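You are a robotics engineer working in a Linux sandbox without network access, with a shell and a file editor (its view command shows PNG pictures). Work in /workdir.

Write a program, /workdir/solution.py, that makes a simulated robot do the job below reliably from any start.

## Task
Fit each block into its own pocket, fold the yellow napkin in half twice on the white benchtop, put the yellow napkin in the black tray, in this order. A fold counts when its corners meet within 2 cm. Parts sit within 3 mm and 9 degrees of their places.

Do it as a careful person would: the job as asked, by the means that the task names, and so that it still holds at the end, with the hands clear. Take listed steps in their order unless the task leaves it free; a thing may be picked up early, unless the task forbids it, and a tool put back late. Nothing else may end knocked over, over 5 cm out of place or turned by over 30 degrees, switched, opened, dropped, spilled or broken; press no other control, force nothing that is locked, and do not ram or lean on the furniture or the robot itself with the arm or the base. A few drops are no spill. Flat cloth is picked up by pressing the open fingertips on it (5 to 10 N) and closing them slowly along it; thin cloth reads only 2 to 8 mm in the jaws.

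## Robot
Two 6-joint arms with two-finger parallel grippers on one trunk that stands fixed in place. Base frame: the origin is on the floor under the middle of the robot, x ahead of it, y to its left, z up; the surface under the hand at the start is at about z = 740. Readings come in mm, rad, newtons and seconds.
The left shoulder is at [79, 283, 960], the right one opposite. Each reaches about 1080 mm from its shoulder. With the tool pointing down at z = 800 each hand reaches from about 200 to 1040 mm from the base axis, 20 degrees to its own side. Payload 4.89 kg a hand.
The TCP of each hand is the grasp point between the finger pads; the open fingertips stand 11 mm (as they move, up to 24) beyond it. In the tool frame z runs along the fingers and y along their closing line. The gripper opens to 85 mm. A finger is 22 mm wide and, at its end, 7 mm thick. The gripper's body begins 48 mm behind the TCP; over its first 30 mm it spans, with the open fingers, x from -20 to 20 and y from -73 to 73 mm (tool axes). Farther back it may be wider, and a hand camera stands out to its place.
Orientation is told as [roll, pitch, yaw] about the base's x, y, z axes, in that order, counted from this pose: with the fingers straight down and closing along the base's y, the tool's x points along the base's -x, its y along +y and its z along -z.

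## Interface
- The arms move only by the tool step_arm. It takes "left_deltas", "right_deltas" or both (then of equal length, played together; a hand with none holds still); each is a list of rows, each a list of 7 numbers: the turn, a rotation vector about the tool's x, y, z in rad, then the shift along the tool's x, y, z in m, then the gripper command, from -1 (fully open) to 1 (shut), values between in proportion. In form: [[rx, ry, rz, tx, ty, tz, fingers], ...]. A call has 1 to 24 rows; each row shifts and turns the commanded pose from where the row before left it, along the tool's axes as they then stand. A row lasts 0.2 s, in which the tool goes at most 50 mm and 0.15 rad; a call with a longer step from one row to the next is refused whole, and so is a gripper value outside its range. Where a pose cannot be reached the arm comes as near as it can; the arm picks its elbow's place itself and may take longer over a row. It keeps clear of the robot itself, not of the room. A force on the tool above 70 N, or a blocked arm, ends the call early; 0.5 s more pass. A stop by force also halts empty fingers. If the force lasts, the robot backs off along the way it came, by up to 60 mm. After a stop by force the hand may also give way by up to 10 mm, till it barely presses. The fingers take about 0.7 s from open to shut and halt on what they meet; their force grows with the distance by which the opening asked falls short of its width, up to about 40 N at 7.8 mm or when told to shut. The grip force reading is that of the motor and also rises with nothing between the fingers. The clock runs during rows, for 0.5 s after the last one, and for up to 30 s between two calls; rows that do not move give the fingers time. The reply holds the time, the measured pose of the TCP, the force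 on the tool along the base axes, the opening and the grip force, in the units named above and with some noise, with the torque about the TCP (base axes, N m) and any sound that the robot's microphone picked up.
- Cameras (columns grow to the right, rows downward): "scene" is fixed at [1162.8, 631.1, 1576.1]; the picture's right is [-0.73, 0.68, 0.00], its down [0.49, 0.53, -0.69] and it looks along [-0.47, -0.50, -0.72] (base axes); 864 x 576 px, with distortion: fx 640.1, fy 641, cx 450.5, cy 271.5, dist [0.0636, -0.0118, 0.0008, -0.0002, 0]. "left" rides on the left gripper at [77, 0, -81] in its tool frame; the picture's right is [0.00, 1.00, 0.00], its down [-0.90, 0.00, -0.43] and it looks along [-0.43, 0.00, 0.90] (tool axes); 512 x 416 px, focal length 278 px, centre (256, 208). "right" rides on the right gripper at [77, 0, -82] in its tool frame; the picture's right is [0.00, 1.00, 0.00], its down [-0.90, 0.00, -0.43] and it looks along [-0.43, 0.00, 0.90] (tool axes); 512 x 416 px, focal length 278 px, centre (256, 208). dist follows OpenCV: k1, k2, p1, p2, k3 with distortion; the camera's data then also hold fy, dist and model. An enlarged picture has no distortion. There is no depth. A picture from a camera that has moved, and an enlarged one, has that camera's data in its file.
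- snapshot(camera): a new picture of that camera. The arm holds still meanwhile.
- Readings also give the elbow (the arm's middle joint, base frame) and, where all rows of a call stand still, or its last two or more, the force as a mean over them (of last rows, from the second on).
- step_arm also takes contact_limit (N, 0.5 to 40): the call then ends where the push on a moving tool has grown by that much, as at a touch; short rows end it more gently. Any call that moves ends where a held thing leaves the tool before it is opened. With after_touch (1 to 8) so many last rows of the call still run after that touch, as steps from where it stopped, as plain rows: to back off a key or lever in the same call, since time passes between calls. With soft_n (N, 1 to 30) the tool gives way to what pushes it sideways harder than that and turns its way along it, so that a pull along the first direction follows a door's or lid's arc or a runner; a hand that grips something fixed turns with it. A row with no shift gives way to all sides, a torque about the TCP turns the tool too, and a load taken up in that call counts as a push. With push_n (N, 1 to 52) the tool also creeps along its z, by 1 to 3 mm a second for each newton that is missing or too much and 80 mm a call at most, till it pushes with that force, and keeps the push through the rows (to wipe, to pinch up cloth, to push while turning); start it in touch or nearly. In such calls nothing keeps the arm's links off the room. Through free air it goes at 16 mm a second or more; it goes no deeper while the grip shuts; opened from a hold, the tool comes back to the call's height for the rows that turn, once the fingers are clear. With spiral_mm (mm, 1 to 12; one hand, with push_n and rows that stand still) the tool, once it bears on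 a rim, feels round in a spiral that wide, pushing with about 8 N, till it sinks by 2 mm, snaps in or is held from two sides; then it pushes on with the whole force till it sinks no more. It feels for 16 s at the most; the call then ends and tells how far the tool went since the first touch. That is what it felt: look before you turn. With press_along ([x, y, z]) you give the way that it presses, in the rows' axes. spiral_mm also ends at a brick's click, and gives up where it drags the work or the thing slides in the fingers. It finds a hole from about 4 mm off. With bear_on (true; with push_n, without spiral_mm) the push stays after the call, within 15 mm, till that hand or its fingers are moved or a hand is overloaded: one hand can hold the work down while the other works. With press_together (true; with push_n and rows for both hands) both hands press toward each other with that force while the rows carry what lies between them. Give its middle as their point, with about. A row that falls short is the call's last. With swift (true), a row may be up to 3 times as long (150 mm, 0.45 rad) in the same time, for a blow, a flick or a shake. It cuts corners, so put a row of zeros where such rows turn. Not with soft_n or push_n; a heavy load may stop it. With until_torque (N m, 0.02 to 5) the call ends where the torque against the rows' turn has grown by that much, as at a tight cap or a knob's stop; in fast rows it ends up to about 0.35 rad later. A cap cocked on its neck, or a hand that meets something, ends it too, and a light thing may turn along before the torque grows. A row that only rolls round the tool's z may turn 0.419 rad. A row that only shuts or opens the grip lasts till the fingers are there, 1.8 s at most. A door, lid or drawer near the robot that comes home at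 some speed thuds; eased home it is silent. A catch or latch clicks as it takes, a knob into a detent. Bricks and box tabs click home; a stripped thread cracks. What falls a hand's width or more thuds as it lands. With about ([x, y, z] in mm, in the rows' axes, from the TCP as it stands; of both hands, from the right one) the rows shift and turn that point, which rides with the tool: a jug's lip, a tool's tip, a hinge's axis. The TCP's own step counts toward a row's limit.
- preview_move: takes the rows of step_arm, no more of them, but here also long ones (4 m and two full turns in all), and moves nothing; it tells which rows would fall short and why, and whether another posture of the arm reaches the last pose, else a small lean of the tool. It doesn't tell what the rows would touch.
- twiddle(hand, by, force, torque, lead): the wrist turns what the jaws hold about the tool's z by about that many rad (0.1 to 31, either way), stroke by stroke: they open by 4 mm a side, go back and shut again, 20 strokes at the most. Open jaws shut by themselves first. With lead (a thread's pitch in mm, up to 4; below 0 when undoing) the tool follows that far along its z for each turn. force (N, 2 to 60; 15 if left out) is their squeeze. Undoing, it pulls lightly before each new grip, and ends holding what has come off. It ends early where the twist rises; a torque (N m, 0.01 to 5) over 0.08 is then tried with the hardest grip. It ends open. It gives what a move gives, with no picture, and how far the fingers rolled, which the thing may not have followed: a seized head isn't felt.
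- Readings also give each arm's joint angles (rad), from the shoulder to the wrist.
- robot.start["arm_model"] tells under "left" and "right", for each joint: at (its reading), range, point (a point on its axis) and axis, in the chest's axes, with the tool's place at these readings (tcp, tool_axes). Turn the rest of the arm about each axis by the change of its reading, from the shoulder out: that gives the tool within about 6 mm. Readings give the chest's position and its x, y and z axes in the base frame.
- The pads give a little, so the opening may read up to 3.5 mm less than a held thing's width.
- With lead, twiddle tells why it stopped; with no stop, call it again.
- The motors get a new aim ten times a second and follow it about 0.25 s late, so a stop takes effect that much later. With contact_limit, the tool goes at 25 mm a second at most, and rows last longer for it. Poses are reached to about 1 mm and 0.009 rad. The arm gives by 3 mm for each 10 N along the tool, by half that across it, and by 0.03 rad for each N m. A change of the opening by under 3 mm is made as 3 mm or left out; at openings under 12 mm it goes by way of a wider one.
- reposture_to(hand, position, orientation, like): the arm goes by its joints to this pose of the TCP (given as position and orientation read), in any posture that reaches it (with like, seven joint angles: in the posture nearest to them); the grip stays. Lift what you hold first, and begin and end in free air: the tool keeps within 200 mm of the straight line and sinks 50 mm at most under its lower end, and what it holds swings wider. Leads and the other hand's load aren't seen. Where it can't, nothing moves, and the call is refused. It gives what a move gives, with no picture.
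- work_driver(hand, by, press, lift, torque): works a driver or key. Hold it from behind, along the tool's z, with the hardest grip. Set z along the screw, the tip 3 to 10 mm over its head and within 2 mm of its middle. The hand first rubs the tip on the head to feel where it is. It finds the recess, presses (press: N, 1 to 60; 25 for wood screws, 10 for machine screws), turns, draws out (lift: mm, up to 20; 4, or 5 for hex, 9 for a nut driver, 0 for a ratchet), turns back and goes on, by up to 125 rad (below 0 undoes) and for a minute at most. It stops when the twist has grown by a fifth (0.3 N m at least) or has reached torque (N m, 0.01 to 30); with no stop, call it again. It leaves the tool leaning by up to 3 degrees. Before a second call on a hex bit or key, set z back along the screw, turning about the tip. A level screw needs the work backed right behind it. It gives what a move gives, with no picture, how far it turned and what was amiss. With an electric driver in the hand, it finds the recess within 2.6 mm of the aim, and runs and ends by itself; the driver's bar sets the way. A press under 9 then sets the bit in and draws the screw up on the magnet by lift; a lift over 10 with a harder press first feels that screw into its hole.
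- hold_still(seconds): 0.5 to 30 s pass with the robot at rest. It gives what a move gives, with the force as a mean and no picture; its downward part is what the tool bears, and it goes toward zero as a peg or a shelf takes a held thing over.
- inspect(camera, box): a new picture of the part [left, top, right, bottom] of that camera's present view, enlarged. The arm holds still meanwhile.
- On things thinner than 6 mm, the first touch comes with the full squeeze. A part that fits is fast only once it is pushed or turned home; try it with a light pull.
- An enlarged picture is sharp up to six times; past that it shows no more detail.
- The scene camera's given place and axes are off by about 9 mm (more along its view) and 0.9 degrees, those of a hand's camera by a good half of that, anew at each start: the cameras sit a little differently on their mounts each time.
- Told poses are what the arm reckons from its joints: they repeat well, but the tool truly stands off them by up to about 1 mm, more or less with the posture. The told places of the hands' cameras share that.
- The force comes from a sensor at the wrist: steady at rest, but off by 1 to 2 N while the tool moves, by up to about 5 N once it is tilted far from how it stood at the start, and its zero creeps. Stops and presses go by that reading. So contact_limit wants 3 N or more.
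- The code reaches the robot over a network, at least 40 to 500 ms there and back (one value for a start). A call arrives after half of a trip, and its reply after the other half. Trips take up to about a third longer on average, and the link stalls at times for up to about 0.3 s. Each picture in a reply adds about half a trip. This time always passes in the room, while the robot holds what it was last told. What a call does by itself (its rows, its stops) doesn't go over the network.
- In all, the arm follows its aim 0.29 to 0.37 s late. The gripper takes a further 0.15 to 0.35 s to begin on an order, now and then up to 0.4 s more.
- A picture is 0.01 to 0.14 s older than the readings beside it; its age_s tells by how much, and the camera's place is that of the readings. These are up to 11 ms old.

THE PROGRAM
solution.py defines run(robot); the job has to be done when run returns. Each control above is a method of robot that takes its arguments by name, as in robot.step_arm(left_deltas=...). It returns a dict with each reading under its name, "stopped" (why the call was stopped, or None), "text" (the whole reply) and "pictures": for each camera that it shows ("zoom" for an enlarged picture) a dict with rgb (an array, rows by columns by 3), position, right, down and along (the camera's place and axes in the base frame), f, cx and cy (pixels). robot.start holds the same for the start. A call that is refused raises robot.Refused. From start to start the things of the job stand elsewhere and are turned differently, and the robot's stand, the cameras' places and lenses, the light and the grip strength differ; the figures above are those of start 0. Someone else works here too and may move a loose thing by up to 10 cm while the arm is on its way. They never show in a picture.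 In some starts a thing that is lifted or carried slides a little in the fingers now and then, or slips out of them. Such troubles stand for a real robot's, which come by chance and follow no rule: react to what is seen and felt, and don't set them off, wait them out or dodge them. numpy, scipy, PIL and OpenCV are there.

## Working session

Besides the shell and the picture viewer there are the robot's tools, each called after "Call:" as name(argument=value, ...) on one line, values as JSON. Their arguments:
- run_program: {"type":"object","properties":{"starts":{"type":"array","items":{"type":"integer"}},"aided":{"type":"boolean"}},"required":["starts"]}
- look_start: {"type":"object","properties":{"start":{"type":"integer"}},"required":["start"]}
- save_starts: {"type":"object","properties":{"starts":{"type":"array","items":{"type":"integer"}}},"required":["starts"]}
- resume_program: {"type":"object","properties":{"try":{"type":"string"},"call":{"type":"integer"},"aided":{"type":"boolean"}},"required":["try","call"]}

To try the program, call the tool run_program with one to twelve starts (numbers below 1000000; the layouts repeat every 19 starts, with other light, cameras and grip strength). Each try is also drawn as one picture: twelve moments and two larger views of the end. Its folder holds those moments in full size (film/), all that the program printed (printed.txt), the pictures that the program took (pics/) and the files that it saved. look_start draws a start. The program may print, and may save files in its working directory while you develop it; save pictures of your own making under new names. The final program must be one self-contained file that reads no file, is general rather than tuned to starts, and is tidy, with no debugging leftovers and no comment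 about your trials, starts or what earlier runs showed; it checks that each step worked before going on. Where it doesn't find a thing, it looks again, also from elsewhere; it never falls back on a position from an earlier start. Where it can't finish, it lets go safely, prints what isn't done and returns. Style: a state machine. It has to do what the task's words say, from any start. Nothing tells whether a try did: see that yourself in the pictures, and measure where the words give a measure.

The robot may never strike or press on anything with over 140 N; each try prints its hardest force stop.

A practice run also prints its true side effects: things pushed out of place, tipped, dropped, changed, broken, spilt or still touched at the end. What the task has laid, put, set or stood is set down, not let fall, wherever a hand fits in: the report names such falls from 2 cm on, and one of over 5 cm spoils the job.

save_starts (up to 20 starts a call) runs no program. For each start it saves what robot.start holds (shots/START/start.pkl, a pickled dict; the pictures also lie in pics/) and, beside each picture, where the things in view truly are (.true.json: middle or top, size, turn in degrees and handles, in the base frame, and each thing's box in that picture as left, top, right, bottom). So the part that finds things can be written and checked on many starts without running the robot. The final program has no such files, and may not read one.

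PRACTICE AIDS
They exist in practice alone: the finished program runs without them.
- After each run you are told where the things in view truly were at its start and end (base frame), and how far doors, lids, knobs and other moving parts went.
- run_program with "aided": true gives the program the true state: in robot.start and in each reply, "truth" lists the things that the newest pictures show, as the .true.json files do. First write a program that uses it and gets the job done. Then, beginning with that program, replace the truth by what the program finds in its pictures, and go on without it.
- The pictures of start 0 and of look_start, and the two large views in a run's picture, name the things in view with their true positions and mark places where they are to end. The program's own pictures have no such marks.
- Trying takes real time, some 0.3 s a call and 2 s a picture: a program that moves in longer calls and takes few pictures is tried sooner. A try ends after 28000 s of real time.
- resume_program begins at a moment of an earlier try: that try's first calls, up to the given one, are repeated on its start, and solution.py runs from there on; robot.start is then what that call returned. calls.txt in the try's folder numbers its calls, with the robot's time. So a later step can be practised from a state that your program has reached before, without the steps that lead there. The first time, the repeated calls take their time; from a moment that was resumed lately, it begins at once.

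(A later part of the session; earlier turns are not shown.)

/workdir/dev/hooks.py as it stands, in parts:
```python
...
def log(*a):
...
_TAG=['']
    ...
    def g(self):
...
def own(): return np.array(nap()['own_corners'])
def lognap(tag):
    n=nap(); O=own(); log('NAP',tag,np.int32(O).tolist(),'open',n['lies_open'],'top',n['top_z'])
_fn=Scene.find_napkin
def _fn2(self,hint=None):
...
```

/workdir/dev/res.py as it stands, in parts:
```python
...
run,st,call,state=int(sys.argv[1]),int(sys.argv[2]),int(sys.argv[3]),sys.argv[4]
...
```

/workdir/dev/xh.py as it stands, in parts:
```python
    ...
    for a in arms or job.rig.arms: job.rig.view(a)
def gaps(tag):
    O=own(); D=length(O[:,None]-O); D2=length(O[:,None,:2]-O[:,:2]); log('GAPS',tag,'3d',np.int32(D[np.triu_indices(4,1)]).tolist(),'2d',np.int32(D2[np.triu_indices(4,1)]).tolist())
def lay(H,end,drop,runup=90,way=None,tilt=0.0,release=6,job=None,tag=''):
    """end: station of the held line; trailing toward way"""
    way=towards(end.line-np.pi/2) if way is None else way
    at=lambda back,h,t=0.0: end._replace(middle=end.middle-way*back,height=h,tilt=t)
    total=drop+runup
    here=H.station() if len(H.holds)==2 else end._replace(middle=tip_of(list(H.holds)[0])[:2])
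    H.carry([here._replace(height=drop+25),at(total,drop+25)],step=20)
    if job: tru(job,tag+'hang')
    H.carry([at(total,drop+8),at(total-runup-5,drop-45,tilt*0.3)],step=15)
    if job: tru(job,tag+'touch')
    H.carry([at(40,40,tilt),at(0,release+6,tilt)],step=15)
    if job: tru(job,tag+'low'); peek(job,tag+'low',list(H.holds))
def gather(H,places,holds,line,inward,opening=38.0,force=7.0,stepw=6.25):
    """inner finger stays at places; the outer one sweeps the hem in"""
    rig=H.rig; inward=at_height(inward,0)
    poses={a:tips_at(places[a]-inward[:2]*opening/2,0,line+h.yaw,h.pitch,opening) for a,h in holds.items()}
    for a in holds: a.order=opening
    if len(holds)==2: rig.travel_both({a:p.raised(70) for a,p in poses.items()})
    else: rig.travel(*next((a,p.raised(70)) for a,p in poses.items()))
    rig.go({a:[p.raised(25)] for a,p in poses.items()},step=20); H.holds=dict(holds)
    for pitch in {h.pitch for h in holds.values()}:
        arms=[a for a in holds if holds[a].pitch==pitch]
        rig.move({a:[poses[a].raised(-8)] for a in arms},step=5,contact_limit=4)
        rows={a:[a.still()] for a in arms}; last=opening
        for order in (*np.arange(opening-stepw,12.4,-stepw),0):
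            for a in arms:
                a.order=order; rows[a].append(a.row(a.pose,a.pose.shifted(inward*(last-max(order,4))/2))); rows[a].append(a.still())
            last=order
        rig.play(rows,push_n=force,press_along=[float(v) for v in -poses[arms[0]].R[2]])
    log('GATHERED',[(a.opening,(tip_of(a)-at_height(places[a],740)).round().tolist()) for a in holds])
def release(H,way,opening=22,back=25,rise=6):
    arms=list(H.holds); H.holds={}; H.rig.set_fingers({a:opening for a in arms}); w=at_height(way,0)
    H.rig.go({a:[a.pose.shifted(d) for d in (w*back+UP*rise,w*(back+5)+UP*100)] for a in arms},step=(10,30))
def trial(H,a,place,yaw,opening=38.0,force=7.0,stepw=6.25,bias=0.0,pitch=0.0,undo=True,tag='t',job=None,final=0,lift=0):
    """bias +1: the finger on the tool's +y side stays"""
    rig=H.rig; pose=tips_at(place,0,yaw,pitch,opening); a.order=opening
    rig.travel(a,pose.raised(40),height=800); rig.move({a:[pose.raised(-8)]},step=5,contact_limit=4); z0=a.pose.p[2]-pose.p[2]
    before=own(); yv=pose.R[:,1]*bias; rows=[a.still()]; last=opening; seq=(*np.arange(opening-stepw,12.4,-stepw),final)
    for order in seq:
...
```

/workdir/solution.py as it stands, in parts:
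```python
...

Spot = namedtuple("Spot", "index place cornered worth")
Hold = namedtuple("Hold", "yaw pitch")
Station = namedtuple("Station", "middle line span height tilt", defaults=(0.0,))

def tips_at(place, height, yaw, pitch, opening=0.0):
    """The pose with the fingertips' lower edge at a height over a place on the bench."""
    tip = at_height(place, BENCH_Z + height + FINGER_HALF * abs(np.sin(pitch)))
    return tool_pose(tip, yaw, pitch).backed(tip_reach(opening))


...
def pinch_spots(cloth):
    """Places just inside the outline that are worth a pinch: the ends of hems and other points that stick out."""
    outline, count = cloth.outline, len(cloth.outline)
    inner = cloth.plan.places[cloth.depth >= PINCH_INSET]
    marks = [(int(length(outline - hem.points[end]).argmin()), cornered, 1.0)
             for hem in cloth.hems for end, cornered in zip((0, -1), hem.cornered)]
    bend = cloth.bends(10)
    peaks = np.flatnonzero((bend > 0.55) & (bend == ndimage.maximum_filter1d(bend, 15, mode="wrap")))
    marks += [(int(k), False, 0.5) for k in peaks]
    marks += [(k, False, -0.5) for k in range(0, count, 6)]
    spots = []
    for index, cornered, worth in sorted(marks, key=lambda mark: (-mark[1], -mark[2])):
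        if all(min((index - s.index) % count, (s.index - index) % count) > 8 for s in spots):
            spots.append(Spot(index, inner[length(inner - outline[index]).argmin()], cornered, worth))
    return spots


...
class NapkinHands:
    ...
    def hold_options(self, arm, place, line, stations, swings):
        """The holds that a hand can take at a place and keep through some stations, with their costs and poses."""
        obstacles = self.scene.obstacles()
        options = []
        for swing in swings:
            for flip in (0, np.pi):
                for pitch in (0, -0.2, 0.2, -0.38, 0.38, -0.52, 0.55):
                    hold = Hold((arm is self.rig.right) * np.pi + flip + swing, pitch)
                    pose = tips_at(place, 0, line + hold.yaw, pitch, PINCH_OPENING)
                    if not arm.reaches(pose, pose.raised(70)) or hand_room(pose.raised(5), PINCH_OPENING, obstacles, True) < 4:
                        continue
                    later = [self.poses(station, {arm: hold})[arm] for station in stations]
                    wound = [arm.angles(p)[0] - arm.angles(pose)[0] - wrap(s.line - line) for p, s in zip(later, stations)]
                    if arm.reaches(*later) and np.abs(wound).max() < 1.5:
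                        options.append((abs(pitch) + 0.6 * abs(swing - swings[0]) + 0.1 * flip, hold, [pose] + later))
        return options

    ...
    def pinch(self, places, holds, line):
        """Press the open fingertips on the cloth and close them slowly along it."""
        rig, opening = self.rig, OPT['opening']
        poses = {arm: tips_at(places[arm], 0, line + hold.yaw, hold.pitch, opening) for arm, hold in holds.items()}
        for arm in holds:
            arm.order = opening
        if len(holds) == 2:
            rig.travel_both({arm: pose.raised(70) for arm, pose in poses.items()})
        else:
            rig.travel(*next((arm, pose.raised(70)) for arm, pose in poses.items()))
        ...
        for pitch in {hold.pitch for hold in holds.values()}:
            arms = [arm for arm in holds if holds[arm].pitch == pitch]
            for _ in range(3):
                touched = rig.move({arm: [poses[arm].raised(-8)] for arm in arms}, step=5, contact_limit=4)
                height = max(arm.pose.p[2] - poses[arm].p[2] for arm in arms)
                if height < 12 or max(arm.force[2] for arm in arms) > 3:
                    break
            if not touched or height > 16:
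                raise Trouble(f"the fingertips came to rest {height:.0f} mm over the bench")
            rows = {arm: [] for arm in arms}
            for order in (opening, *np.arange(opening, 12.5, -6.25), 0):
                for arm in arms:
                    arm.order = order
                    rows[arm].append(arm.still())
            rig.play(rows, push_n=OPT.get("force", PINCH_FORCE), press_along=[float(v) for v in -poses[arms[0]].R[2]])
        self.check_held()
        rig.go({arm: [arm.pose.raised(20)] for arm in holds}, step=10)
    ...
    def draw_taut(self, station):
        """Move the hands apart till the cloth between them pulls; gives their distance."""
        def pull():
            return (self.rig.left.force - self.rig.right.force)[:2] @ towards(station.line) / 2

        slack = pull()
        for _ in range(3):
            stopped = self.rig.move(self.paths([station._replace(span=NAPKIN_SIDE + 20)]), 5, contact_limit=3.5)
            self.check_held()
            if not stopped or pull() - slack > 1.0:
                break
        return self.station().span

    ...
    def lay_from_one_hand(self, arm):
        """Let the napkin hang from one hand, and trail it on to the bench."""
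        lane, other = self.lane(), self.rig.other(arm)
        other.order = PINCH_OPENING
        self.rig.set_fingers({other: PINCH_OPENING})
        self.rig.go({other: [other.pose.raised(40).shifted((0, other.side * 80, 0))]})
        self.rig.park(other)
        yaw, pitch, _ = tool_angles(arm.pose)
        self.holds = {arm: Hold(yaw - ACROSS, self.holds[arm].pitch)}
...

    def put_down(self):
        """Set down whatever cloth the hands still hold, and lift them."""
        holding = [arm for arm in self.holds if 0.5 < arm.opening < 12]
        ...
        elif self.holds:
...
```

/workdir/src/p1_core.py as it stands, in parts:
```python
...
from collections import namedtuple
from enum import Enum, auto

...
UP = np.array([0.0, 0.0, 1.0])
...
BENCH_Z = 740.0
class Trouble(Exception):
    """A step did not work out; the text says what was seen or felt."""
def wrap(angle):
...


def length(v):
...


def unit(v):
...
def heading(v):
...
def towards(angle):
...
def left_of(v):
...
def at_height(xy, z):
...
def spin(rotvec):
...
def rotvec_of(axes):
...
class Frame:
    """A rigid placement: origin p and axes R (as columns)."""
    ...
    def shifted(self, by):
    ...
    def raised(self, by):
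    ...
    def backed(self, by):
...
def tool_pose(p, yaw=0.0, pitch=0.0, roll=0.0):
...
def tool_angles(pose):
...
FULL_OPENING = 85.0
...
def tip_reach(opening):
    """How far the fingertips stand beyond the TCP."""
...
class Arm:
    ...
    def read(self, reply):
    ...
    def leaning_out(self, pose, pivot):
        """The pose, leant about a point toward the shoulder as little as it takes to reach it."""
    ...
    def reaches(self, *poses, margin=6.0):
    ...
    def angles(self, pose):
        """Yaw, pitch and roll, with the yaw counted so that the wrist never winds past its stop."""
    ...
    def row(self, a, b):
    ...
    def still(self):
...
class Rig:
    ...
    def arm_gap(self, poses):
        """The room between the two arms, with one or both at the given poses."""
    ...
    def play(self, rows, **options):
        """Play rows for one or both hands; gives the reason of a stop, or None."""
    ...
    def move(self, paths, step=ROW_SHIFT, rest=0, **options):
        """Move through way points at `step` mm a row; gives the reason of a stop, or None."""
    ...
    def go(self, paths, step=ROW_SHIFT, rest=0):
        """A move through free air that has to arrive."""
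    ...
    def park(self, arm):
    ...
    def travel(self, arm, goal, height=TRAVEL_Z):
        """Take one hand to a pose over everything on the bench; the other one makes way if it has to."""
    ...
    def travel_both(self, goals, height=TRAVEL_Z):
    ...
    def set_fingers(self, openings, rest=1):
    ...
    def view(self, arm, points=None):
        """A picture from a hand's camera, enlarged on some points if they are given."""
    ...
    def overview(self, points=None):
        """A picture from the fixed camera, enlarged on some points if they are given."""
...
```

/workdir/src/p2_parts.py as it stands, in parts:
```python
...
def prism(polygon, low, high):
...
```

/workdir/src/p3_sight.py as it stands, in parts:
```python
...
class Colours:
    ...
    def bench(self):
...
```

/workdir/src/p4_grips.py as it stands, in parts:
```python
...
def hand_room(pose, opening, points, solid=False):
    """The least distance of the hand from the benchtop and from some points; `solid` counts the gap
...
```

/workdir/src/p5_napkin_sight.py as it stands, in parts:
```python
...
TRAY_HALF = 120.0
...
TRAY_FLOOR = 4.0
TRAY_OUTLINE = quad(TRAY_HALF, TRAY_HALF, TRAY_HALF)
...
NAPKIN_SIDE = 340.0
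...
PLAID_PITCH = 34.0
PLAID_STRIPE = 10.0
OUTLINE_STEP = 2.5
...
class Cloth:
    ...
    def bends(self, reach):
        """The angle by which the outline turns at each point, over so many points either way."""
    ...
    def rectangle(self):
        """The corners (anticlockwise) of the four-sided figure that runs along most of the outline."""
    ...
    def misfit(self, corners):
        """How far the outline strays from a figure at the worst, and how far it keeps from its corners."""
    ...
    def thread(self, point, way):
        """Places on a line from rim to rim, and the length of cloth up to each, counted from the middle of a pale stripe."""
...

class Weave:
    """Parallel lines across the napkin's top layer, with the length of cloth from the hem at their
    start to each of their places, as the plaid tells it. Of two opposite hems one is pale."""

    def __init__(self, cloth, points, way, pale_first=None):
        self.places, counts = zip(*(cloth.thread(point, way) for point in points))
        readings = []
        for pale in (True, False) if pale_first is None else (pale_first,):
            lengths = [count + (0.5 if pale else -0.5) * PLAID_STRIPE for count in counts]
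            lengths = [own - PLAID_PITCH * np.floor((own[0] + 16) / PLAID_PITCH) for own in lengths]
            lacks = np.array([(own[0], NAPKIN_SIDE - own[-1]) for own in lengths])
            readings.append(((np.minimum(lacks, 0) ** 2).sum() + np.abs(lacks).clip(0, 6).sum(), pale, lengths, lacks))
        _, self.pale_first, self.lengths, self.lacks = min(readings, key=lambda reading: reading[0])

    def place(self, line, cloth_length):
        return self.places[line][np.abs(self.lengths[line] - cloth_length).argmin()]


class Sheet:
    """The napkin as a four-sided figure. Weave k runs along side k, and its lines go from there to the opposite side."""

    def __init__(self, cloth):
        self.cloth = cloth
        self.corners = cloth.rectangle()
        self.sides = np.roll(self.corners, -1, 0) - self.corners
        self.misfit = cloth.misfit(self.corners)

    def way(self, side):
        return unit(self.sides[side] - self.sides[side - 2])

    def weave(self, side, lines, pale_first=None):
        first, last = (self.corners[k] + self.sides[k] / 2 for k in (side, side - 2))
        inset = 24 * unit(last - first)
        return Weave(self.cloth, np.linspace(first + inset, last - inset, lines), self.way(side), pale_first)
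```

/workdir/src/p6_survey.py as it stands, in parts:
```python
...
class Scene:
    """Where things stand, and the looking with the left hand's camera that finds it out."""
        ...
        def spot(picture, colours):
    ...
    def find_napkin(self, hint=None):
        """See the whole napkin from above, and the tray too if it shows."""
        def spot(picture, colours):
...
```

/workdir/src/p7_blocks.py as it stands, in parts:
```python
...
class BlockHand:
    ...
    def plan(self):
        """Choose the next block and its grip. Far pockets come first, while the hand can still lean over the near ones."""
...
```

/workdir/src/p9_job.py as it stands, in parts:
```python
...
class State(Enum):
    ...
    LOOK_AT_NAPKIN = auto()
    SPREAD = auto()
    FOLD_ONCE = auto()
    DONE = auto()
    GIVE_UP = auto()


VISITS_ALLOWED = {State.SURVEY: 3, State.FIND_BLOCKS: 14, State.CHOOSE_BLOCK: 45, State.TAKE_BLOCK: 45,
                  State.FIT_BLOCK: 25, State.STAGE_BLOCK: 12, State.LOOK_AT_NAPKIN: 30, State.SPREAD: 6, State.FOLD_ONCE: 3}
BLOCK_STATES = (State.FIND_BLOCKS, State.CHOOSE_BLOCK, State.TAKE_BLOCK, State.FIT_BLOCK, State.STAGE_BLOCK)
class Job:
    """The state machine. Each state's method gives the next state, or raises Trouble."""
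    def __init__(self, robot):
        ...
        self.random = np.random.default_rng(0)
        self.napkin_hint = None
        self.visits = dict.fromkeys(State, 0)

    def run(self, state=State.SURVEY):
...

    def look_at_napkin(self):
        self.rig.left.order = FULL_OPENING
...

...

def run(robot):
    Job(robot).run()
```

```bash
cd /workdir && python3 - <<'E'
s=open('src/p5_napkin_sight.py').read()
i=s.index('class Weave:')
s=s[:i]+'''class Weave:
    """Parallel lines across the napkin's top layer, with the length of cloth from the hem at their
    start to each of their places, as the plaid tells it. Of two opposite hems one is pale. `lacks` is
    the cloth that is missing at each line's start and end; below zero, a lower layer sticks out."""

    def __init__(self, cloth, points, way, pale_first, least):
        self.places, counts = zip(*(cloth.thread(point, way) for point in points))
        readings = []
        for pale in (True, False) if pale_first is None else (pale_first,):
            lengths = [count + (0.5 if pale else -0.5) * PLAID_STRIPE for count in counts]
            lengths = [own - PLAID_PITCH * np.floor((own[0] - least) / PLAID_PITCH) for own in lengths]
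            lacks = np.array([(own[0], NAPKIN_SIDE - own[-1]) for own in lengths])
            readings.append(((np.minimum(lacks, 0) ** 2).sum() + np.abs(lacks).clip(0, 6).sum(), pale, lengths, lacks))
        _, self.pale_first, self.lengths, self.lacks = min(readings, key=lambda reading: reading[0])

    def place(self, line, cloth_length):
        return self.places[line][np.abs(self.lengths[line] - cloth_length).argmin()]


class Sheet:
    """The napkin as a four-sided figure; side k runs anticlockwise from corner k."""

    def __init__(self, cloth):
        self.cloth = cloth
        self.corners = cloth.rectangle()
        self.sides = np.roll(self.corners, -1, 0) - self.corners
        self.misfit = cloth.misfit(self.corners)

    def way(self, side):
        return unit(self.sides[side % 4] - self.sides[(side + 2) % 4])

    def outward(self, side):
        return -left_of(self.way(side))

    def side_facing(self, direction):
        return max(range(4), key=lambda side: self.outward(side) @ direction)

    def measures(self, along, across, tolerance, side=0):
        """Whether the figure is a rectangle of this size."""
        sides = np.roll(self.sides, -side, 0)
        square = np.abs((unit(sides) * np.roll(unit(sides), 1, 0)).sum(1)).max() < 0.12
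        return square and np.abs(length(sides) - (along, across) * 2).max() < tolerance

    def weave(self, side, lines, pale_first=None, least=-8):
        """Lines that run along a side, from near it to near the opposite one."""
        first, last = (self.corners[k % 4] + self.sides[k % 4] / 2 for k in (side, side + 2))
        inset = 24 * unit(last - first)
        return Weave(self.cloth, np.linspace(first + inset, last - inset, lines), self.way(side), pale_first, least)

    def fold_ends(self, side, weave, cloth_length, inset):
        """Places inside a side and inside the opposite one, on the line with so much cloth before it."""
        ends = [weave.place(line, cloth_length) for line in (0, -1)]
        out = unit(ends[0] - ends[1])
        return [self.cloth.rim(end, way) - inset * way for end, way in zip(ends, (out, -out))]
'''
s=s.replace("def fold_ends(self, side, weave,","def fold_ends(self, weave,").replace("Places inside a side and inside the opposite one, on the line with so much cloth before it.","Places just inside the two ends of the line across a weave that has so much cloth before it.")
open('src/p5_napkin_sight.py','w').write(s)
E
cat > src/p8_napkin.py <<'E'
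# ---------------------------------------------------------------- handling the napkin

SPREAD_OPENING = 38.0
FOLD_OPENING = 50.0
PINCH_INSET = 18.0
HEM_INSET = 30.0
PINCH_FORCE = 7.0
FINGER_HALF = 11.0
LEDGE = 10.0
FRONT_MARGIN = 22.0
ACROSS = -np.pi / 2
AWAY, TOWARD = 1, -1
ANY_LEAN = (0.0, 0.2, -0.2, 0.38, -0.38, 0.52, -0.55)

Spot = namedtuple("Spot", "index place cornered worth")
Hold = namedtuple("Hold", "yaw pitch")
Station = namedtuple("Station", "middle line span height tilt", defaults=(0.0,))
Grasp = namedtuple("Grasp", "cost places line holds opening")


def tips_at(place, height, yaw, pitch, opening=0.0):
    """The pose with the fingertips' lower edge at a height over a place on the bench."""
    tip = at_height(place, BENCH_Z + height + FINGER_HALF * abs(np.sin(pitch)))
    return tool_pose(tip, yaw, pitch).backed(tip_reach(opening))


def tip_of(arm):
    return arm.pose.backed(-tip_reach(arm.opening)).p


def straight_down(pose):
    return [float(v) for v in -pose.R[2]]


def pinch_spots(cloth, front):
    """Places just inside the outline that are worth a pinch: the ends of hems and other points that stick out."""
    outline, count = cloth.outline, len(cloth.outline)
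    inner = cloth.plan.places[cloth.depth >= PINCH_INSET]
    marks = [(int(length(outline - hem.points[end]).argmin()), cornered, 1.0)
             for hem in cloth.hems for end, cornered in zip((0, -1), hem.cornered)]
    bend = cloth.bends(10)
    peaks = np.flatnonzero((bend > 0.55) & (bend == ndimage.maximum_filter1d(bend, 15, mode="wrap")))
    marks += [(int(k), False, 0.5) for k in peaks]
    marks += [(k, False, -0.5) for k in range(0, count, 6)]
    spots = []
    for index, cornered, worth in sorted(marks, key=lambda mark: (-mark[1], -mark[2])):
        if all(min((index - s.index) % count, (s.index - index) % count) > 8 for s in spots):
            spots.append(Spot(index, inner[length(inner - outline[index]).argmin()], cornered, worth))
    return [spot for spot in spots if spot.place[0] > front + 16]


def spreading_pairs(cloth, front, random, doubt):
    """Pairs of places to take the napkin by, with their merits: best are those far apart along one hem.
    The cloth lies to the left of the line from the first place to the second."""
    count = len(cloth.outline)
    on_hem = np.zeros(count, bool)
    for hem in cloth.hems:
        on_hem[length(cloth.outline[:, None] - hem.points).argmin(0)] = True
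    spots, pairs = pinch_spots(cloth, front), []
    luck = {spot.index: doubt * random.standard_normal() for spot in spots}
    for a in spots:
        for b in spots:
            arc = np.arange(a.index, a.index + (b.index - a.index) % count) % count
            chord = length(cloth.outline[a.index] - cloth.outline[b.index])
            if length(a.place - b.place) > 95 and len(arc) * OUTLINE_STEP < 1.35 * NAPKIN_SIDE:
                straight = chord / (len(arc) * OUTLINE_STEP)
                merit = min(chord, NAPKIN_SIDE) * (0.3 + 0.7 * on_hem[arc].mean()) * straight ** 1.5
                merit += 25 * (a.worth + b.worth) + 35 * (a.cornered + b.cornered) - 3 * max(0, chord - NAPKIN_SIDE - 5)
                deeper = (HEM_INSET - PINCH_INSET) * left_of(unit(b.place - a.place))
                places = [s.place + deeper * (cloth.plan.read(cloth.depth, s.place + deeper) > 13) for s in (a, b)]
                pairs.append((merit + luck[a.index] + luck[b.index], *places))
    return pairs


class NapkinHands:
    """The hands at work on the napkin. A station tells where they are: the middle between their
    fingertips, the heading of the line from the left one to the right one, their distance and height,
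    and their tilt about that line."""

    def __init__(self, rig, scene):
        self.rig, self.scene = rig, scene
        self.holds = {}

    # Planning

    def lane(self):
        """The middle of the clearest square of bench at its front edge, and the room round a napkin there."""
        x = self.scene.front + FRONT_MARGIN + NAPKIN_SIDE / 2
        places = np.array([(x, y) for y in np.arange(-300, 120, 2.0)])
        room = (np.abs(places[:, None] - self.scene.obstacles()[:, :2]) - NAPKIN_SIDE / 2).max(2).min(1)
        best = (np.minimum(room, 30) - 0.04 * np.abs(places[:, 1])).argmax()
        return places[best], room[best]

    def poses(self, station, holds=None, leaning=True):
        poses = {}
        along = towards(station.line)
        for arm, hold in (holds or self.holds).items():
            place = station.middle - arm.side * along * station.span / 2
            pose = tips_at(place, station.height, station.line + hold.yaw, hold.pitch)
            tip = pose.backed(-tip_reach(0)).p
            pose = Frame(tip, spin(station.tilt * at_height(along, 0))) @ pose.shifted(-tip)
            poses[arm] = arm.leaning_out(pose, tip) if leaning else pose
        return poses

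    def hold_options(self, arm, place, line, stations, opening, swings, leans):
        """The holds that a hand can take at a place and keep through some stations, with their costs and
        poses. A swing turns the closing line from square to the hands' line; a lean tips the hand outward."""
        obstacles = self.scene.obstacles()
        options = []
        for swing, flip, lean in product(swings, (0, 1), leans):
            hold = Hold(((arm is self.rig.right) + flip) * np.pi + swing, lean if flip else -lean)
            pose = tips_at(place, 0, line + hold.yaw, hold.pitch, opening)
            if not arm.reaches(pose, pose.raised(70)) or hand_room(pose.raised(5), opening, obstacles, True) < 4:
                continue
            later = [self.poses(station, {arm: hold})[arm] for station in stations]
            wound = [arm.angles(p)[0] - arm.angles(pose)[0] - wrap(s.line - line) for p, s in zip(later, stations)]
            if arm.reaches(*later) and np.abs(wound).max() < 1.5 and hand_room(later[-1].raised(5), 25, obstacles) > 2:
                strain = length(rotvec_of(later[-1].R.T @ self.poses(stations[-1], {arm: hold}, False)[arm].R))
                cost = abs(lean - leans[0]) + 0.6 * abs(swing) + 0.1 * flip + 3 * strain
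                options.append((cost, hold, [pose] + later))
        return options

    def plan_grasp(self, places, stations, opening, swings, leans):
        """The easiest way for the two hands to pinch two places and go through some stations, or None."""
        left, right = self.rig.arms
        line = heading(places[right] - places[left])
        if abs(wrap(line - ACROSS)) > 2.1:
            return None
        options = [self.hold_options(arm, places[arm], line, stations, opening, swings, leans) for arm in (left, right)]
        pairs = sorted(((a[0] + b[0] + 0.2 * (a[1].pitch != b[1].pitch), a, b) for a, b in product(*options)),
                       key=lambda pair: pair[0])
        for cost, a, b in pairs[:400]:
            if all(self.rig.arm_gap({left: p, right: q}) > 12 for p, q in zip(a[2], b[2])):
                return Grasp(cost, places, line, {left: a[1], right: b[1]}, opening)
        return None

    def trail(self, end, drop, way):
        """Stations that lay hanging cloth down behind the hands. Going away from the robot they draw it
        up over the bench's front edge, so that its lower hem cannot tuck under."""
        front, x = self.scene.front, end.middle[0]
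        if way == AWAY:
            path = [(front - 45, drop + 45, 0), (front - 45, drop - 45, 0),
                    (front + 0.2 * drop, 0.85 * (drop - 45), 0.3), (front + 0.6 * drop, 0.4 * drop, 0.7)]
        else:
            path = [(x + drop + 105, drop + 45, 0), (x + drop + 105, drop + 10, 0), (x + drop, drop - 50, 0)]
        path += [(x - way * 45, 40, 1), (x - way * 12, end.height + 10, 1), (x, end.height, 1)]
        return [end._replace(middle=np.array([x, end.middle[1]]), height=height, tilt=end.tilt * share) for x, height, share in path]

    # Taking hold and letting go

    def together(self):
        """The holding hands, in groups that can press in one call."""
        return [[arm for arm, hold in self.holds.items() if hold.pitch == pitch]
                for pitch in {hold.pitch for hold in self.holds.values()}]

    def touch_down(self, poses):
        """Lower the fingertips on to the cloth."""
        for _ in range(3):
            touched = self.rig.move({arm: [pose.raised(-8)] for arm, pose in poses.items()}, step=5, contact_limit=4)
            height = max(arm.pose.p[2] - pose.p[2] for arm, pose in poses.items())
            if height < 12 or max(arm.force[2] for arm in poses) > 3:
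                break
        if not touched or height > 18:
            raise Trouble(f"the fingertips came to rest {height:.0f} mm over the bench")

    def pinch(self, grasp):
        """Press the open fingertips on the cloth and close them slowly along it."""
        rig = self.rig
        poses = {arm: tips_at(grasp.places[arm], 0, grasp.line + hold.yaw, hold.pitch, grasp.opening)
                 for arm, hold in grasp.holds.items()}
        for arm in poses:
            arm.order = grasp.opening
        if len(poses) == 2:
            rig.travel_both({arm: pose.raised(70) for arm, pose in poses.items()})
        else:
            rig.travel(*next((arm, pose.raised(70)) for arm, pose in poses.items()))
        rig.go({arm: [pose.raised(35)] for arm, pose in poses.items()}, step=20)
        self.holds = dict(grasp.holds)
        for arms in self.together():
            self.touch_down({arm: poses[arm] for arm in arms})
            rows = {arm: [] for arm in arms}
            for order, arm in product((grasp.opening, *np.arange(grasp.opening, 12.4, -6.25), 0), arms):
                arm.order = order
                rows[arm].append(arm.still())
            rig.play(rows, push_n=PINCH_FORCE, press_along=straight_down(poses[arms[0]]))
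        self.check_held()

    def check_held(self, least=0.2):
        for arm in self.holds:
            if not least < arm.opening < 14:
                raise Trouble(f"the {arm.name} jaws read {arm.opening:.1f} mm, which is not a good pinch of cloth")

    def iron(self, widest, outward=(0, 0)):
        """Set the pinch down and open the fingers while they press, which draws its ridge flat. With a
        direction, the finger on that side does all the moving."""
        rig = self.rig
        for arms in self.together():
            rig.move({arm: [arm.pose.raised(BENCH_Z - 8 - tip_of(arm)[2])] for arm in arms}, step=5, contact_limit=3)
            rows = {arm: [] for arm in arms}
            orders = (3, *np.arange(13, widest + 7, 6.25))
            for (before, after), arm in product(zip(orders, orders[1:]), arms):
                line = at_height(unit(arm.pose.R[:2, 1]), 0)
                shift = line * np.sign(line[:2] @ outward) * (after - before) / 2 + UP * (tip_reach(after) - tip_reach(before))
                arm.order = after
                rows[arm] += [arm.row(arm.pose, arm.pose.shifted(shift)), arm.still()]
            rig.play(rows, push_n=5, press_along=straight_down(arms[0].pose))
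        self.withdraw(at_height(outward, 0) * 0 + 15 * UP)

    def slip_off(self, outward):
        """Open the fingers a little and draw them off the fold."""
        self.rig.set_fingers({arm: 22 for arm in self.holds})
        self.withdraw(25 * at_height(outward, 0) + 6 * UP)

    def withdraw(self, shift):
        paths = {arm: [arm.pose.shifted(shift), arm.pose.shifted(shift).raised(100)] for arm in self.holds}
        self.holds = {}
        if self.rig.move(paths, step=(10, 35)):
            self.rig.go(paths, step=(10, 35))

    # Carrying

    def station(self):
        a, b = (tip_of(arm) for arm in self.rig.arms)
        return Station((a + b)[:2] / 2, heading(b - a), float(length((b - a)[:2])), (a[2] + b[2]) / 2 - BENCH_Z)

    def paths(self, stations):
        poses = [self.poses(station) for station in stations]
        return {arm: [pose[arm] for pose in poses] for arm in self.holds}

    def carry(self, stations, step=20):
        self.rig.go(self.paths(stations), step)
        self.check_held()

    def hang(self, here, start):
        """Lift the cloth straight up, and take it to the station from which it is laid down."""
        height, turning = min(start.height, 215), wrap(start.line - here.line)
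        self.carry([here._replace(height=20), here._replace(height=height)], step=(10, 20))
        self.carry([Station(here.middle + (start.middle - here.middle) * t, here.line + turning * t, here.span,
                            height + (start.height - height) * min(1, 2 * t)) for t in (0.25, 0.5, 0.75, 1)], step=25)

    def draw_taut(self, station):
        """Move the hands apart till the cloth between them pulls; gives their distance."""
        def pull():
            return (self.rig.left.force - self.rig.right.force)[:2] @ towards(station.line) / 2

        slack = pull()
        for _ in range(3):
            stopped = self.rig.move(self.paths([station._replace(span=NAPKIN_SIDE + 10)]), 5, contact_limit=3.5)
            self.check_held()
            if not stopped or pull() - slack > 1.0:
                break
        return self.station().span

    # The steps

    def spread(self, pairs):
        """Take the napkin by two places, draw it taut between them, and trail it on to the bench. It
        trails on the side on which it lay, so that the pinched hem is not curled over."""
        left, right = self.rig.arms
        lane, _ = self.lane()
        widest, drop = NAPKIN_SIDE - 2 * PINCH_INSET, NAPKIN_SIDE - HEM_INSET
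        choices = [(merit + 25, AWAY, {left: b, right: a}) for merit, a, b in pairs]
        choices += [(merit, TOWARD, {left: a, right: b}) for merit, a, b in pairs]
        for _, way, places in sorted(choices, key=lambda choice: -choice[0])[:120]:
            end = Station(lane + (way * (NAPKIN_SIDE / 2 - HEM_INSET - 17), 0), ACROSS, widest, 8)
            start = self.trail(end, drop, way)[0]
            narrow = max(length(places[left] - places[right]), 170)
            grasp = self.plan_grasp(places, [start._replace(span=narrow), end._replace(span=narrow), end],
                                    SPREAD_OPENING, (0, 0.4, -0.4, 0.8, -0.8), ANY_LEAN)
            if grasp:
                break
        else:
            raise Trouble("no two places of the napkin can be pinched")
        self.pinch(grasp)
        here = self.station()
        self.hang(here._replace(span=here.span - 10), start)
        span = min(self.draw_taut(start) - 8, widest + 4)
        self.carry(self.trail(end._replace(span=span), np.hypot(drop, 0.5 * max(0, widest - span)), way))
        self.iron(SPREAD_OPENING, (way, 0))

    def plan_fold(self, first, second, leans):
        """A grasp at the two ends of a fold, for the left and the right hand, or None."""
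        stations = self.fold_stations(length(first - second))
        return self.plan_grasp(dict(zip(self.rig.arms, (first, second))), [stations[0], stations[-1]], FOLD_OPENING, (0,), leans)

    def fold_stations(self, span):
        drop = (NAPKIN_SIDE - FOLD_OPENING) / 2 + 5
        end = Station(np.array([self.scene.front + FRONT_MARGIN + 12 + drop, self.lane()[0][1]]), ACROSS, span, 12, -0.45)
        return self.trail(end, drop, AWAY)

    def fold(self, grasp):
        """Lift the napkin by the line of the fold so that its halves hang together, and trail it down."""
        self.pinch(grasp)
        self.check_held(least=1.2)
        here = self.station()
        stations = self.fold_stations(here.span)
        self.hang(here, stations[0])
        self.carry(stations, step=15)
        self.slip_off((AWAY, 0))

    def gather(self, arm, hold, edge, inward, thickness):
        """Take all layers at a folded edge: one finger holds them down, and the other one pushes the edge up to it."""
        deep, rig = 42.0, self.rig
        inner = at_height(edge + deep * inward, BENCH_Z + thickness)
        axis = np.cross(at_height(inward, 0), UP)

        def pose_at(opening):
            pose = tips_at(inner[:2] - inward * opening / 2, thickness, heading(left_of(inward)) + hold.yaw, hold.pitch, deep + 6)
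            return Frame(inner, spin(np.arctan(thickness / (max(opening, 13) + 7)) * axis)) @ pose.shifted(-inner)

        orders = (*np.linspace(deep + 6, 13, 7), 0)
        arm.order, first = orders[0], pose_at(orders[0])
        rig.travel(arm, first.raised(35))
        self.holds = {arm: hold}
        self.touch_down({arm: first})
        rows = [arm.still()]
        for before, arm.order in zip(orders, orders[1:]):
            rows += [arm.row(pose_at(before), pose_at(max(arm.order, 8))), arm.still()]
        rig.play({arm: rows}, push_n=8, press_along=straight_down(first))
        self.check_held(least=2.5)

    def stow(self, corner, inward):
        """Take the folded napkin by the corner at which all its layers join, and trail it over a corner of the tray into it."""
        tray, arm = self.scene.tray, self.rig.right
        half, line = NAPKIN_SIDE / 2 / np.sqrt(2), heading(left_of(inward))
        drop, place = 2 * half - 42, corner + 20 * inward
        plans = []
        for way in unit(tray.carry(at_height(TRAY_OUTLINE, 0))[:, :2] - tray.p[:2]):
            rim, last = -np.sqrt(2) * TRAY_HALF, half - 38
            path = [(rim - 30, drop + 50, 0), (rim - 30, drop + 6, 0), (rim + 0.35 * drop, 0.85 * drop, 0.3),
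                    (rim + 0.75 * drop, 0.5 * drop, 0.7), (last - 30, 50, 1), (last, TRAY_FLOOR + 14, 1)]
            stations = [Station(tray.p[:2] + way * run, heading(way) + ACROSS, 0, height, -0.3 * share) for run, height, share in path]
            plans += [(cost + 0.2 * abs(wrap(stations[0].line - line)), hold, way, stations)
                      for cost, hold, _ in self.hold_options(arm, place, line, [stations[0], stations[-1]], FOLD_OPENING, (0,), (0,))]
        if not plans:
            raise Trouble("the folded napkin cannot be taken to the tray from where it lies")
        _, hold, way, stations = min(plans, key=lambda plan: plan[0])
        self.gather(arm, hold, corner, inward, 4.5)
        self.hang(Station(tip_of(arm)[:2], line, 0, 0), stations[0])
        self.carry(stations, step=15)
        self.rig.set_fingers({arm: 26})
        self.withdraw(8 * at_height(way, 0) + 25 * UP)

    def shift_tray(self, by):
        """Draw the tray sideways with the shut fingers against the inside of its wall."""
        rig, arm, tray = self.rig, self.rig.right, self.scene.tray
        side = np.sign(by)
        start = tips_at(tray.p[:2] + (0, side * (TRAY_HALF - 32)), TRAY_FLOOR + 8, 0, 0)
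        arm.order = 0
        rig.travel(arm, start.raised(45))
        if rig.move({arm: [start]}, step=5, contact_limit=5):
            rig.go({arm: [arm.pose.raised(60)]})
            raise Trouble("the fingers met something over the tray")
        end = start.shifted((0, by + side * 19, 0))
        rig.go({arm: [end, end.shifted((0, -side * 10, 0)), end.shifted((0, -side * 10, 110))]}, step=(5, 10, 35))
        self.scene.tray = tray.shifted((0, by, 0))

    def lay_from_one_hand(self, arm):
        """Let the napkin hang from one hand, and trail it on to the bench."""
        rig, other = self.rig, self.rig.other(arm)
        rig.set_fingers({other: SPREAD_OPENING})
        rig.go({other: [other.pose.raised(40).shifted((0, other.side * 80, 0))]})
        rig.park(other)
        self.holds = {arm: Hold(tool_angles(arm.pose)[0] - ACROSS, self.holds[arm].pitch)}
        end = Station(self.lane()[0] - (NAPKIN_SIDE / 2 - HEM_INSET, 0), ACROSS, 0, 10)
        stations = self.trail(end, NAPKIN_SIDE + 20, TOWARD)
        tip = tip_of(arm)
        self.carry([end._replace(middle=tip[:2], height=max(250, tip[2] - BENCH_Z))] + stations, step=25)
        self.iron(SPREAD_OPENING)

    def put_down(self):
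        """Set down whatever cloth the hands still hold, and lift them."""
        holding = [arm for arm in self.holds if 0.2 < arm.opening < 14]
        if holding and tip_of(holding[0])[2] > BENCH_Z + 60:
            self.lay_from_one_hand(holding[0])
        elif self.holds:
            self.iron(FOLD_OPENING)
E
sed -i 's/^from enum import Enum, auto/from enum import Enum, auto\nfrom itertools import product/' src/p1_core.py
python3 - <<'E'
s=open('/workdir/src/p9_job.py').read()
s=s.replace('''    SPREAD = auto()
    FOLD_ONCE = auto()
''','''    MAKE_ROOM = auto()
    SPREAD = auto()
    FOLD_ONCE = auto()
    CHECK_HALF = auto()
    FOLD_TWICE = auto()
    CHECK_QUARTER = auto()
    STOW = auto()
    CHECK_TRAY = auto()
''')
s=s.replace("State.LOOK_AT_NAPKIN: 30, State.SPREAD: 6, State.FOLD_ONCE: 3}","State.LOOK_AT_NAPKIN: 30, State.MAKE_ROOM: 3, State.SPREAD: 8,\n                  State.FOLD_ONCE: 3, State.CHECK_HALF: 9, State.FOLD_TWICE: 3, State.CHECK_QUARTER: 9, State.STOW: 3, State.CHECK_TRAY: 5}")
s=s.replace("        self.napkin_hint = None\n        self.visits","        self.napkin_hint = self.sheet = self.pale_on_top = self.closed_corner = None\n        self.tray_shift = 0.0\n        self.visits")
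i=s.index('    def look_at_napkin'); j=s.index('def run(robot)')
s=s[:i]+'''    def see_napkin(self):
        self.rig.left.order = FULL_OPENING
        self.rig.park(self.rig.right)
        hint, self.napkin_hint = self.napkin_hint, None
        self.sheet = Sheet(self.scene.find_napkin(hint))
        return self.sheet

    def look_at_napkin(self):
        sheet = self.see_napkin()
        if self.napkin_hands.lane()[1] < 8 and not self.tray_shift:
            return State.MAKE_ROOM
        flat = sheet.measures(NAPKIN_SIDE - 6, NAPKIN_SIDE - 6, 14) and sheet.misfit < 9
        return State.FOLD_ONCE if flat and max(sheet.weave(side, 5).lacks.max() for side in (0, 1)) < 13 else State.SPREAD

    def make_room(self):
        self.tray_shift = -min(42.0, 2 * (16 - self.napkin_hands.lane()[1]))
        self.napkin_hands.shift_tray(self.tray_shift)
        return State.LOOK_AT_NAPKIN

    def spread(self):
        self.napkin_hint = self.napkin_hands.lane()[0]
        self.napkin_hands.spread(spreading_pairs(self.scene.napkin, self.scene.front, self.random, 4 + 2 * self.visits[State.SPREAD]))
        return State.LOOK_AT_NAPKIN

    def fold_once(self):
        """The half that comes to lie below is made a little longer: the second fold is taken by that ledge."""
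        sheet, hands, plans = self.sheet, self.napkin_hands, []
        for side in range(4):
            weave = sheet.weave(side, 5)
            first, second = sheet.fold_ends(weave, (NAPKIN_SIDE + LEDGE) / 2, 16)
            grasp = hands.plan_fold(first, second, (0.0, 0.2, 0.38))
            if grasp:
                plans.append((grasp.cost + 0.2 * abs(wrap(grasp.line - ACROSS)), grasp, not weave.pale_first))
        if not plans:
            return State.SPREAD
        _, grasp, self.pale_on_top = min(plans, key=lambda plan: plan[0])
        self.napkin_hint = hands.lane()[0] - (NAPKIN_SIDE / 4, 0)
        hands.fold(grasp)
        return State.CHECK_HALF

    def check_half(self):
        sheet = self.see_napkin()
        side = sheet.side_facing((-1, 0))
        self.ledges = -sheet.weave(side + 1, 5, self.pale_on_top, -24).lacks[:, 0]
        return State.FOLD_TWICE if sheet.measures(NAPKIN_SIDE - 3, (NAPKIN_SIDE + LEDGE) / 2, 16, side) else State.SPREAD

    def fold_twice(self):
        sheet, hands = self.sheet, self.napkin_hands
        side = sheet.side_facing((-1, 0))
        ledge, crease = sheet.fold_ends(sheet.weave(side, 4, least=-14), NAPKIN_SIDE / 2, 14)
        plans = [(grasp, end) for ends, end in (((ledge, crease), -1), ((crease, ledge), 1))
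                 if (grasp := hands.plan_fold(*ends, (0.3, 0.22, 0.38)))]
        if not plans:
            return State.SPREAD
        grasp, end = min(plans, key=lambda plan: plan[0].cost)
        self.closed_corner = np.array([1.0, end])
        self.napkin_hint = hands.lane()[0] - (NAPKIN_SIDE / 4, 0)
        hands.fold(grasp)
        return State.CHECK_QUARTER

    def check_quarter(self):
        sheet = self.see_napkin()
        return State.STOW if sheet.measures(NAPKIN_SIDE / 2 + 5, NAPKIN_SIDE / 2 + 5, 25) else State.SPREAD

    def stow(self):
        sheet, hands = self.sheet, self.napkin_hands
        if self.tray_shift:
            hands.shift_tray(-self.tray_shift)
            self.tray_shift = 0.0
            return State.CHECK_QUARTER
        k = int((sheet.corners @ self.closed_corner).argmax())
        inward = unit(sheet.corners[k - 2] - sheet.corners[k])
        self.rig.park(self.rig.left)
        self.napkin_hint = self.scene.tray.p[:2]
        hands.stow(sheet.cloth.rim(sheet.corners[k] + 60 * inward, -inward), inward)
        return State.CHECK_TRAY

    def check_tray(self):
        self.see_napkin()
        return State.DONE


'''+s[j:]
open('/workdir/src/p9_job.py','w').write(s)
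s=open('/workdir/dev/hooks.py').read()
i=s.index('_fn=Scene.find_napkin')
s=s[:i]+'''def gaps(tag):
    O=own(); D=length(O[:,None]-O); log('GAPS',tag,np.int32(D[np.triu_indices(4,1)]).tolist(),'MAX %.0f'%D.max())
_sn=Job.see_napkin
def _sn2(self):
    s=_sn(self); c=s.cloth; aided='yellow napkin' in _TRUTH
    if aided: lognap(_TAG[0])
    log('CLOTH area',c.area/340**2,'sides',np.int32(length(s.sides)),'misfit %.0f'%s.misfit,'hems',[(int(h.span),sum(h.cornered)) for h in c.hems[:4]])
    try:
        if c.area>0.85*340**2: log('LACKS',[np.int32(np.round(s.weave(k,5).lacks.T)).tolist() for k in (0,1)])
        if _TAG[0]=='check_half':
            k=s.side_facing((-1,0)); log('LEDGES',self.pale_on_top,np.int32(np.round(s.weave(k+1,5,self.pale_on_top,-24).lacks.T*[[-1],[1]])).tolist(),'along',np.int32(np.round(s.weave(k,4,least=-14).lacks.T)).tolist())
    except Exception as e: log('ERR',repr(e))
    if _TAG[0].startswith('check'):
        if aided: gaps(_TAG[0])
        O=own()[:,:2] if aided else s.corners
        if _TAG[0]=='check_half': O=s.corners
        t=_TAG[0]; _TAG[0]='s_'+t; self.rig.overview(prism(np.vstack([s.corners+25,s.corners-25]),740,770)); _TAG[0]=t
    return s
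Job.see_napkin=_sn2
def glance(H,tag):
    t=_TAG[0]; _TAG[0]=tag; P=np.array([tip_of(a)[:2] for a in H.holds]); z=max(tip_of(a)[2] for a in H.holds)
    H.rig.overview(prism(np.vstack([P+90,P-90]),740,z+20)); _TAG[0]=t
    if 'yellow napkin' in _TRUTH: lognap(tag)
_pi=NapkinHands.pinch
def _pi2(self,g):
    log('PINCH line %.2f cost %.2f'%(g.line-ACROSS,g.cost),*[(a.name[0],g.places[a].round().tolist(),np.round(h,2).tolist(),'corner at %.0f'%length(own()[:,:2]-g.places[a]).min() if 'yellow napkin' in _TRUTH else '') for a,h in g.holds.items()])
    try: _pi(self,g)
    finally: log('PINCHED',[a.opening for a in g.holds])
    if g.opening==FOLD_OPENING:
        t=_TAG[0]; _TAG[0]='p_'+t
        for a in g.holds:
            p=tip_of(a); y=a.pose.R[:,1]; self.rig.view(a,np.array([p+50*y,p-50*y,p+UP*30,p-UP*20]))
        _TAG[0]=t
NapkinHands.pinch=_pi2
_ga=NapkinHands.gather
def _ga2(self,arm,*a):
    try: _ga(self,arm,*a)
    finally: log('GATHERED',arm.opening)
    t=_TAG[0]; _TAG[0]='p_'+t; p=tip_of(arm); y=arm.pose.R[:,1]; self.rig.view(arm,np.array([p+50*y,p-50*y,p+UP*30,p-UP*20])); _TAG[0]=t
NapkinHands.gather=_ga2
_ha=NapkinHands.hang
def _ha2(self,here,start):
    _ha(self,here,start)
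    if _TAG[0]!='spread': glance(self,'h_'+_TAG[0])
NapkinHands.hang=_ha2
_dt=NapkinHands.draw_taut
def _dt2(self,s):
    r=_dt(self,s); log('TAUT',r); return r
NapkinHands.draw_taut=_dt2
'''
open('/workdir/dev/hooks.py','w').write(s)
E
python3 dev/res.py 9 15 267 LOOK_AT_NAPKIN; sed -n 1,29p dev/v5.py
```

```text
exec(open('dev/common.py').read())
class FakeRig: pass
def fake(i):
    s,T=start(i); rig=FakeRig(); rig.left,rig.right=rig.arms=[Arm(n,s) for n in('left','right')]; rig.lens={n:Picture(d) for n,d in s['pictures'].items()}
    rig.arm_gap=lambda poses: Rig.arm_gap(rig,poses)
    S=Scene(rig); S.board=tboard(T['block board']); tr=T['kit tray']['top']; S.tray=Frame(at_height(tr,740)); S.front=tr[0]-200
    S.loose={sh:tblock(sh,T[sh.name+' block']) for sh in SHAPES if sh.name+' block' in T}
    p=rig.lens['scene']; S.napkin=S.spot_napkin(p,Colours(p,S.tints['scene']))
    return rig,S,T
if __name__=='__main__':
  for i in range(19):
    rig,S,T=fake(i); H=BlockHand(rig,S); out=[]; t=time.time()
    while S.loose:
        try: H.plan()
        except Trouble as e: out.append('FAIL '+str([s.name for s in S.loose])); break
        out.append(f"{H.shape.name[:4]}{'' if H.for_pocket else '*'} {H.grip.cost:.0f}")
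        if H.for_pocket: del S.loose[H.shape]; S.seated.add(H.shape)
        else: S.loose[H.shape]=H.grip.goal
        if len(out)>14: break
    print(i,'%.1fs'%(time.time()-t),' '.join(out))
  rig,S,T=fake(3); H=BlockHand(rig,S); rng=np.random.default_rng(0)
  for sh in SHAPES:
    out=[]; t=time.time(); S.loose={}
    for rest in sh.rests()[1:]:
        o=''
        for yaw in range(0,180,30):
            f=Frame([600,300,740],turn(np.radians(yaw)))@rest; g=H.staging_grip(sh,f); o+='+' if g else '-'
        out.append(o)
    print(sh.name,out,'%.1fs'%(time.time()-t))
```

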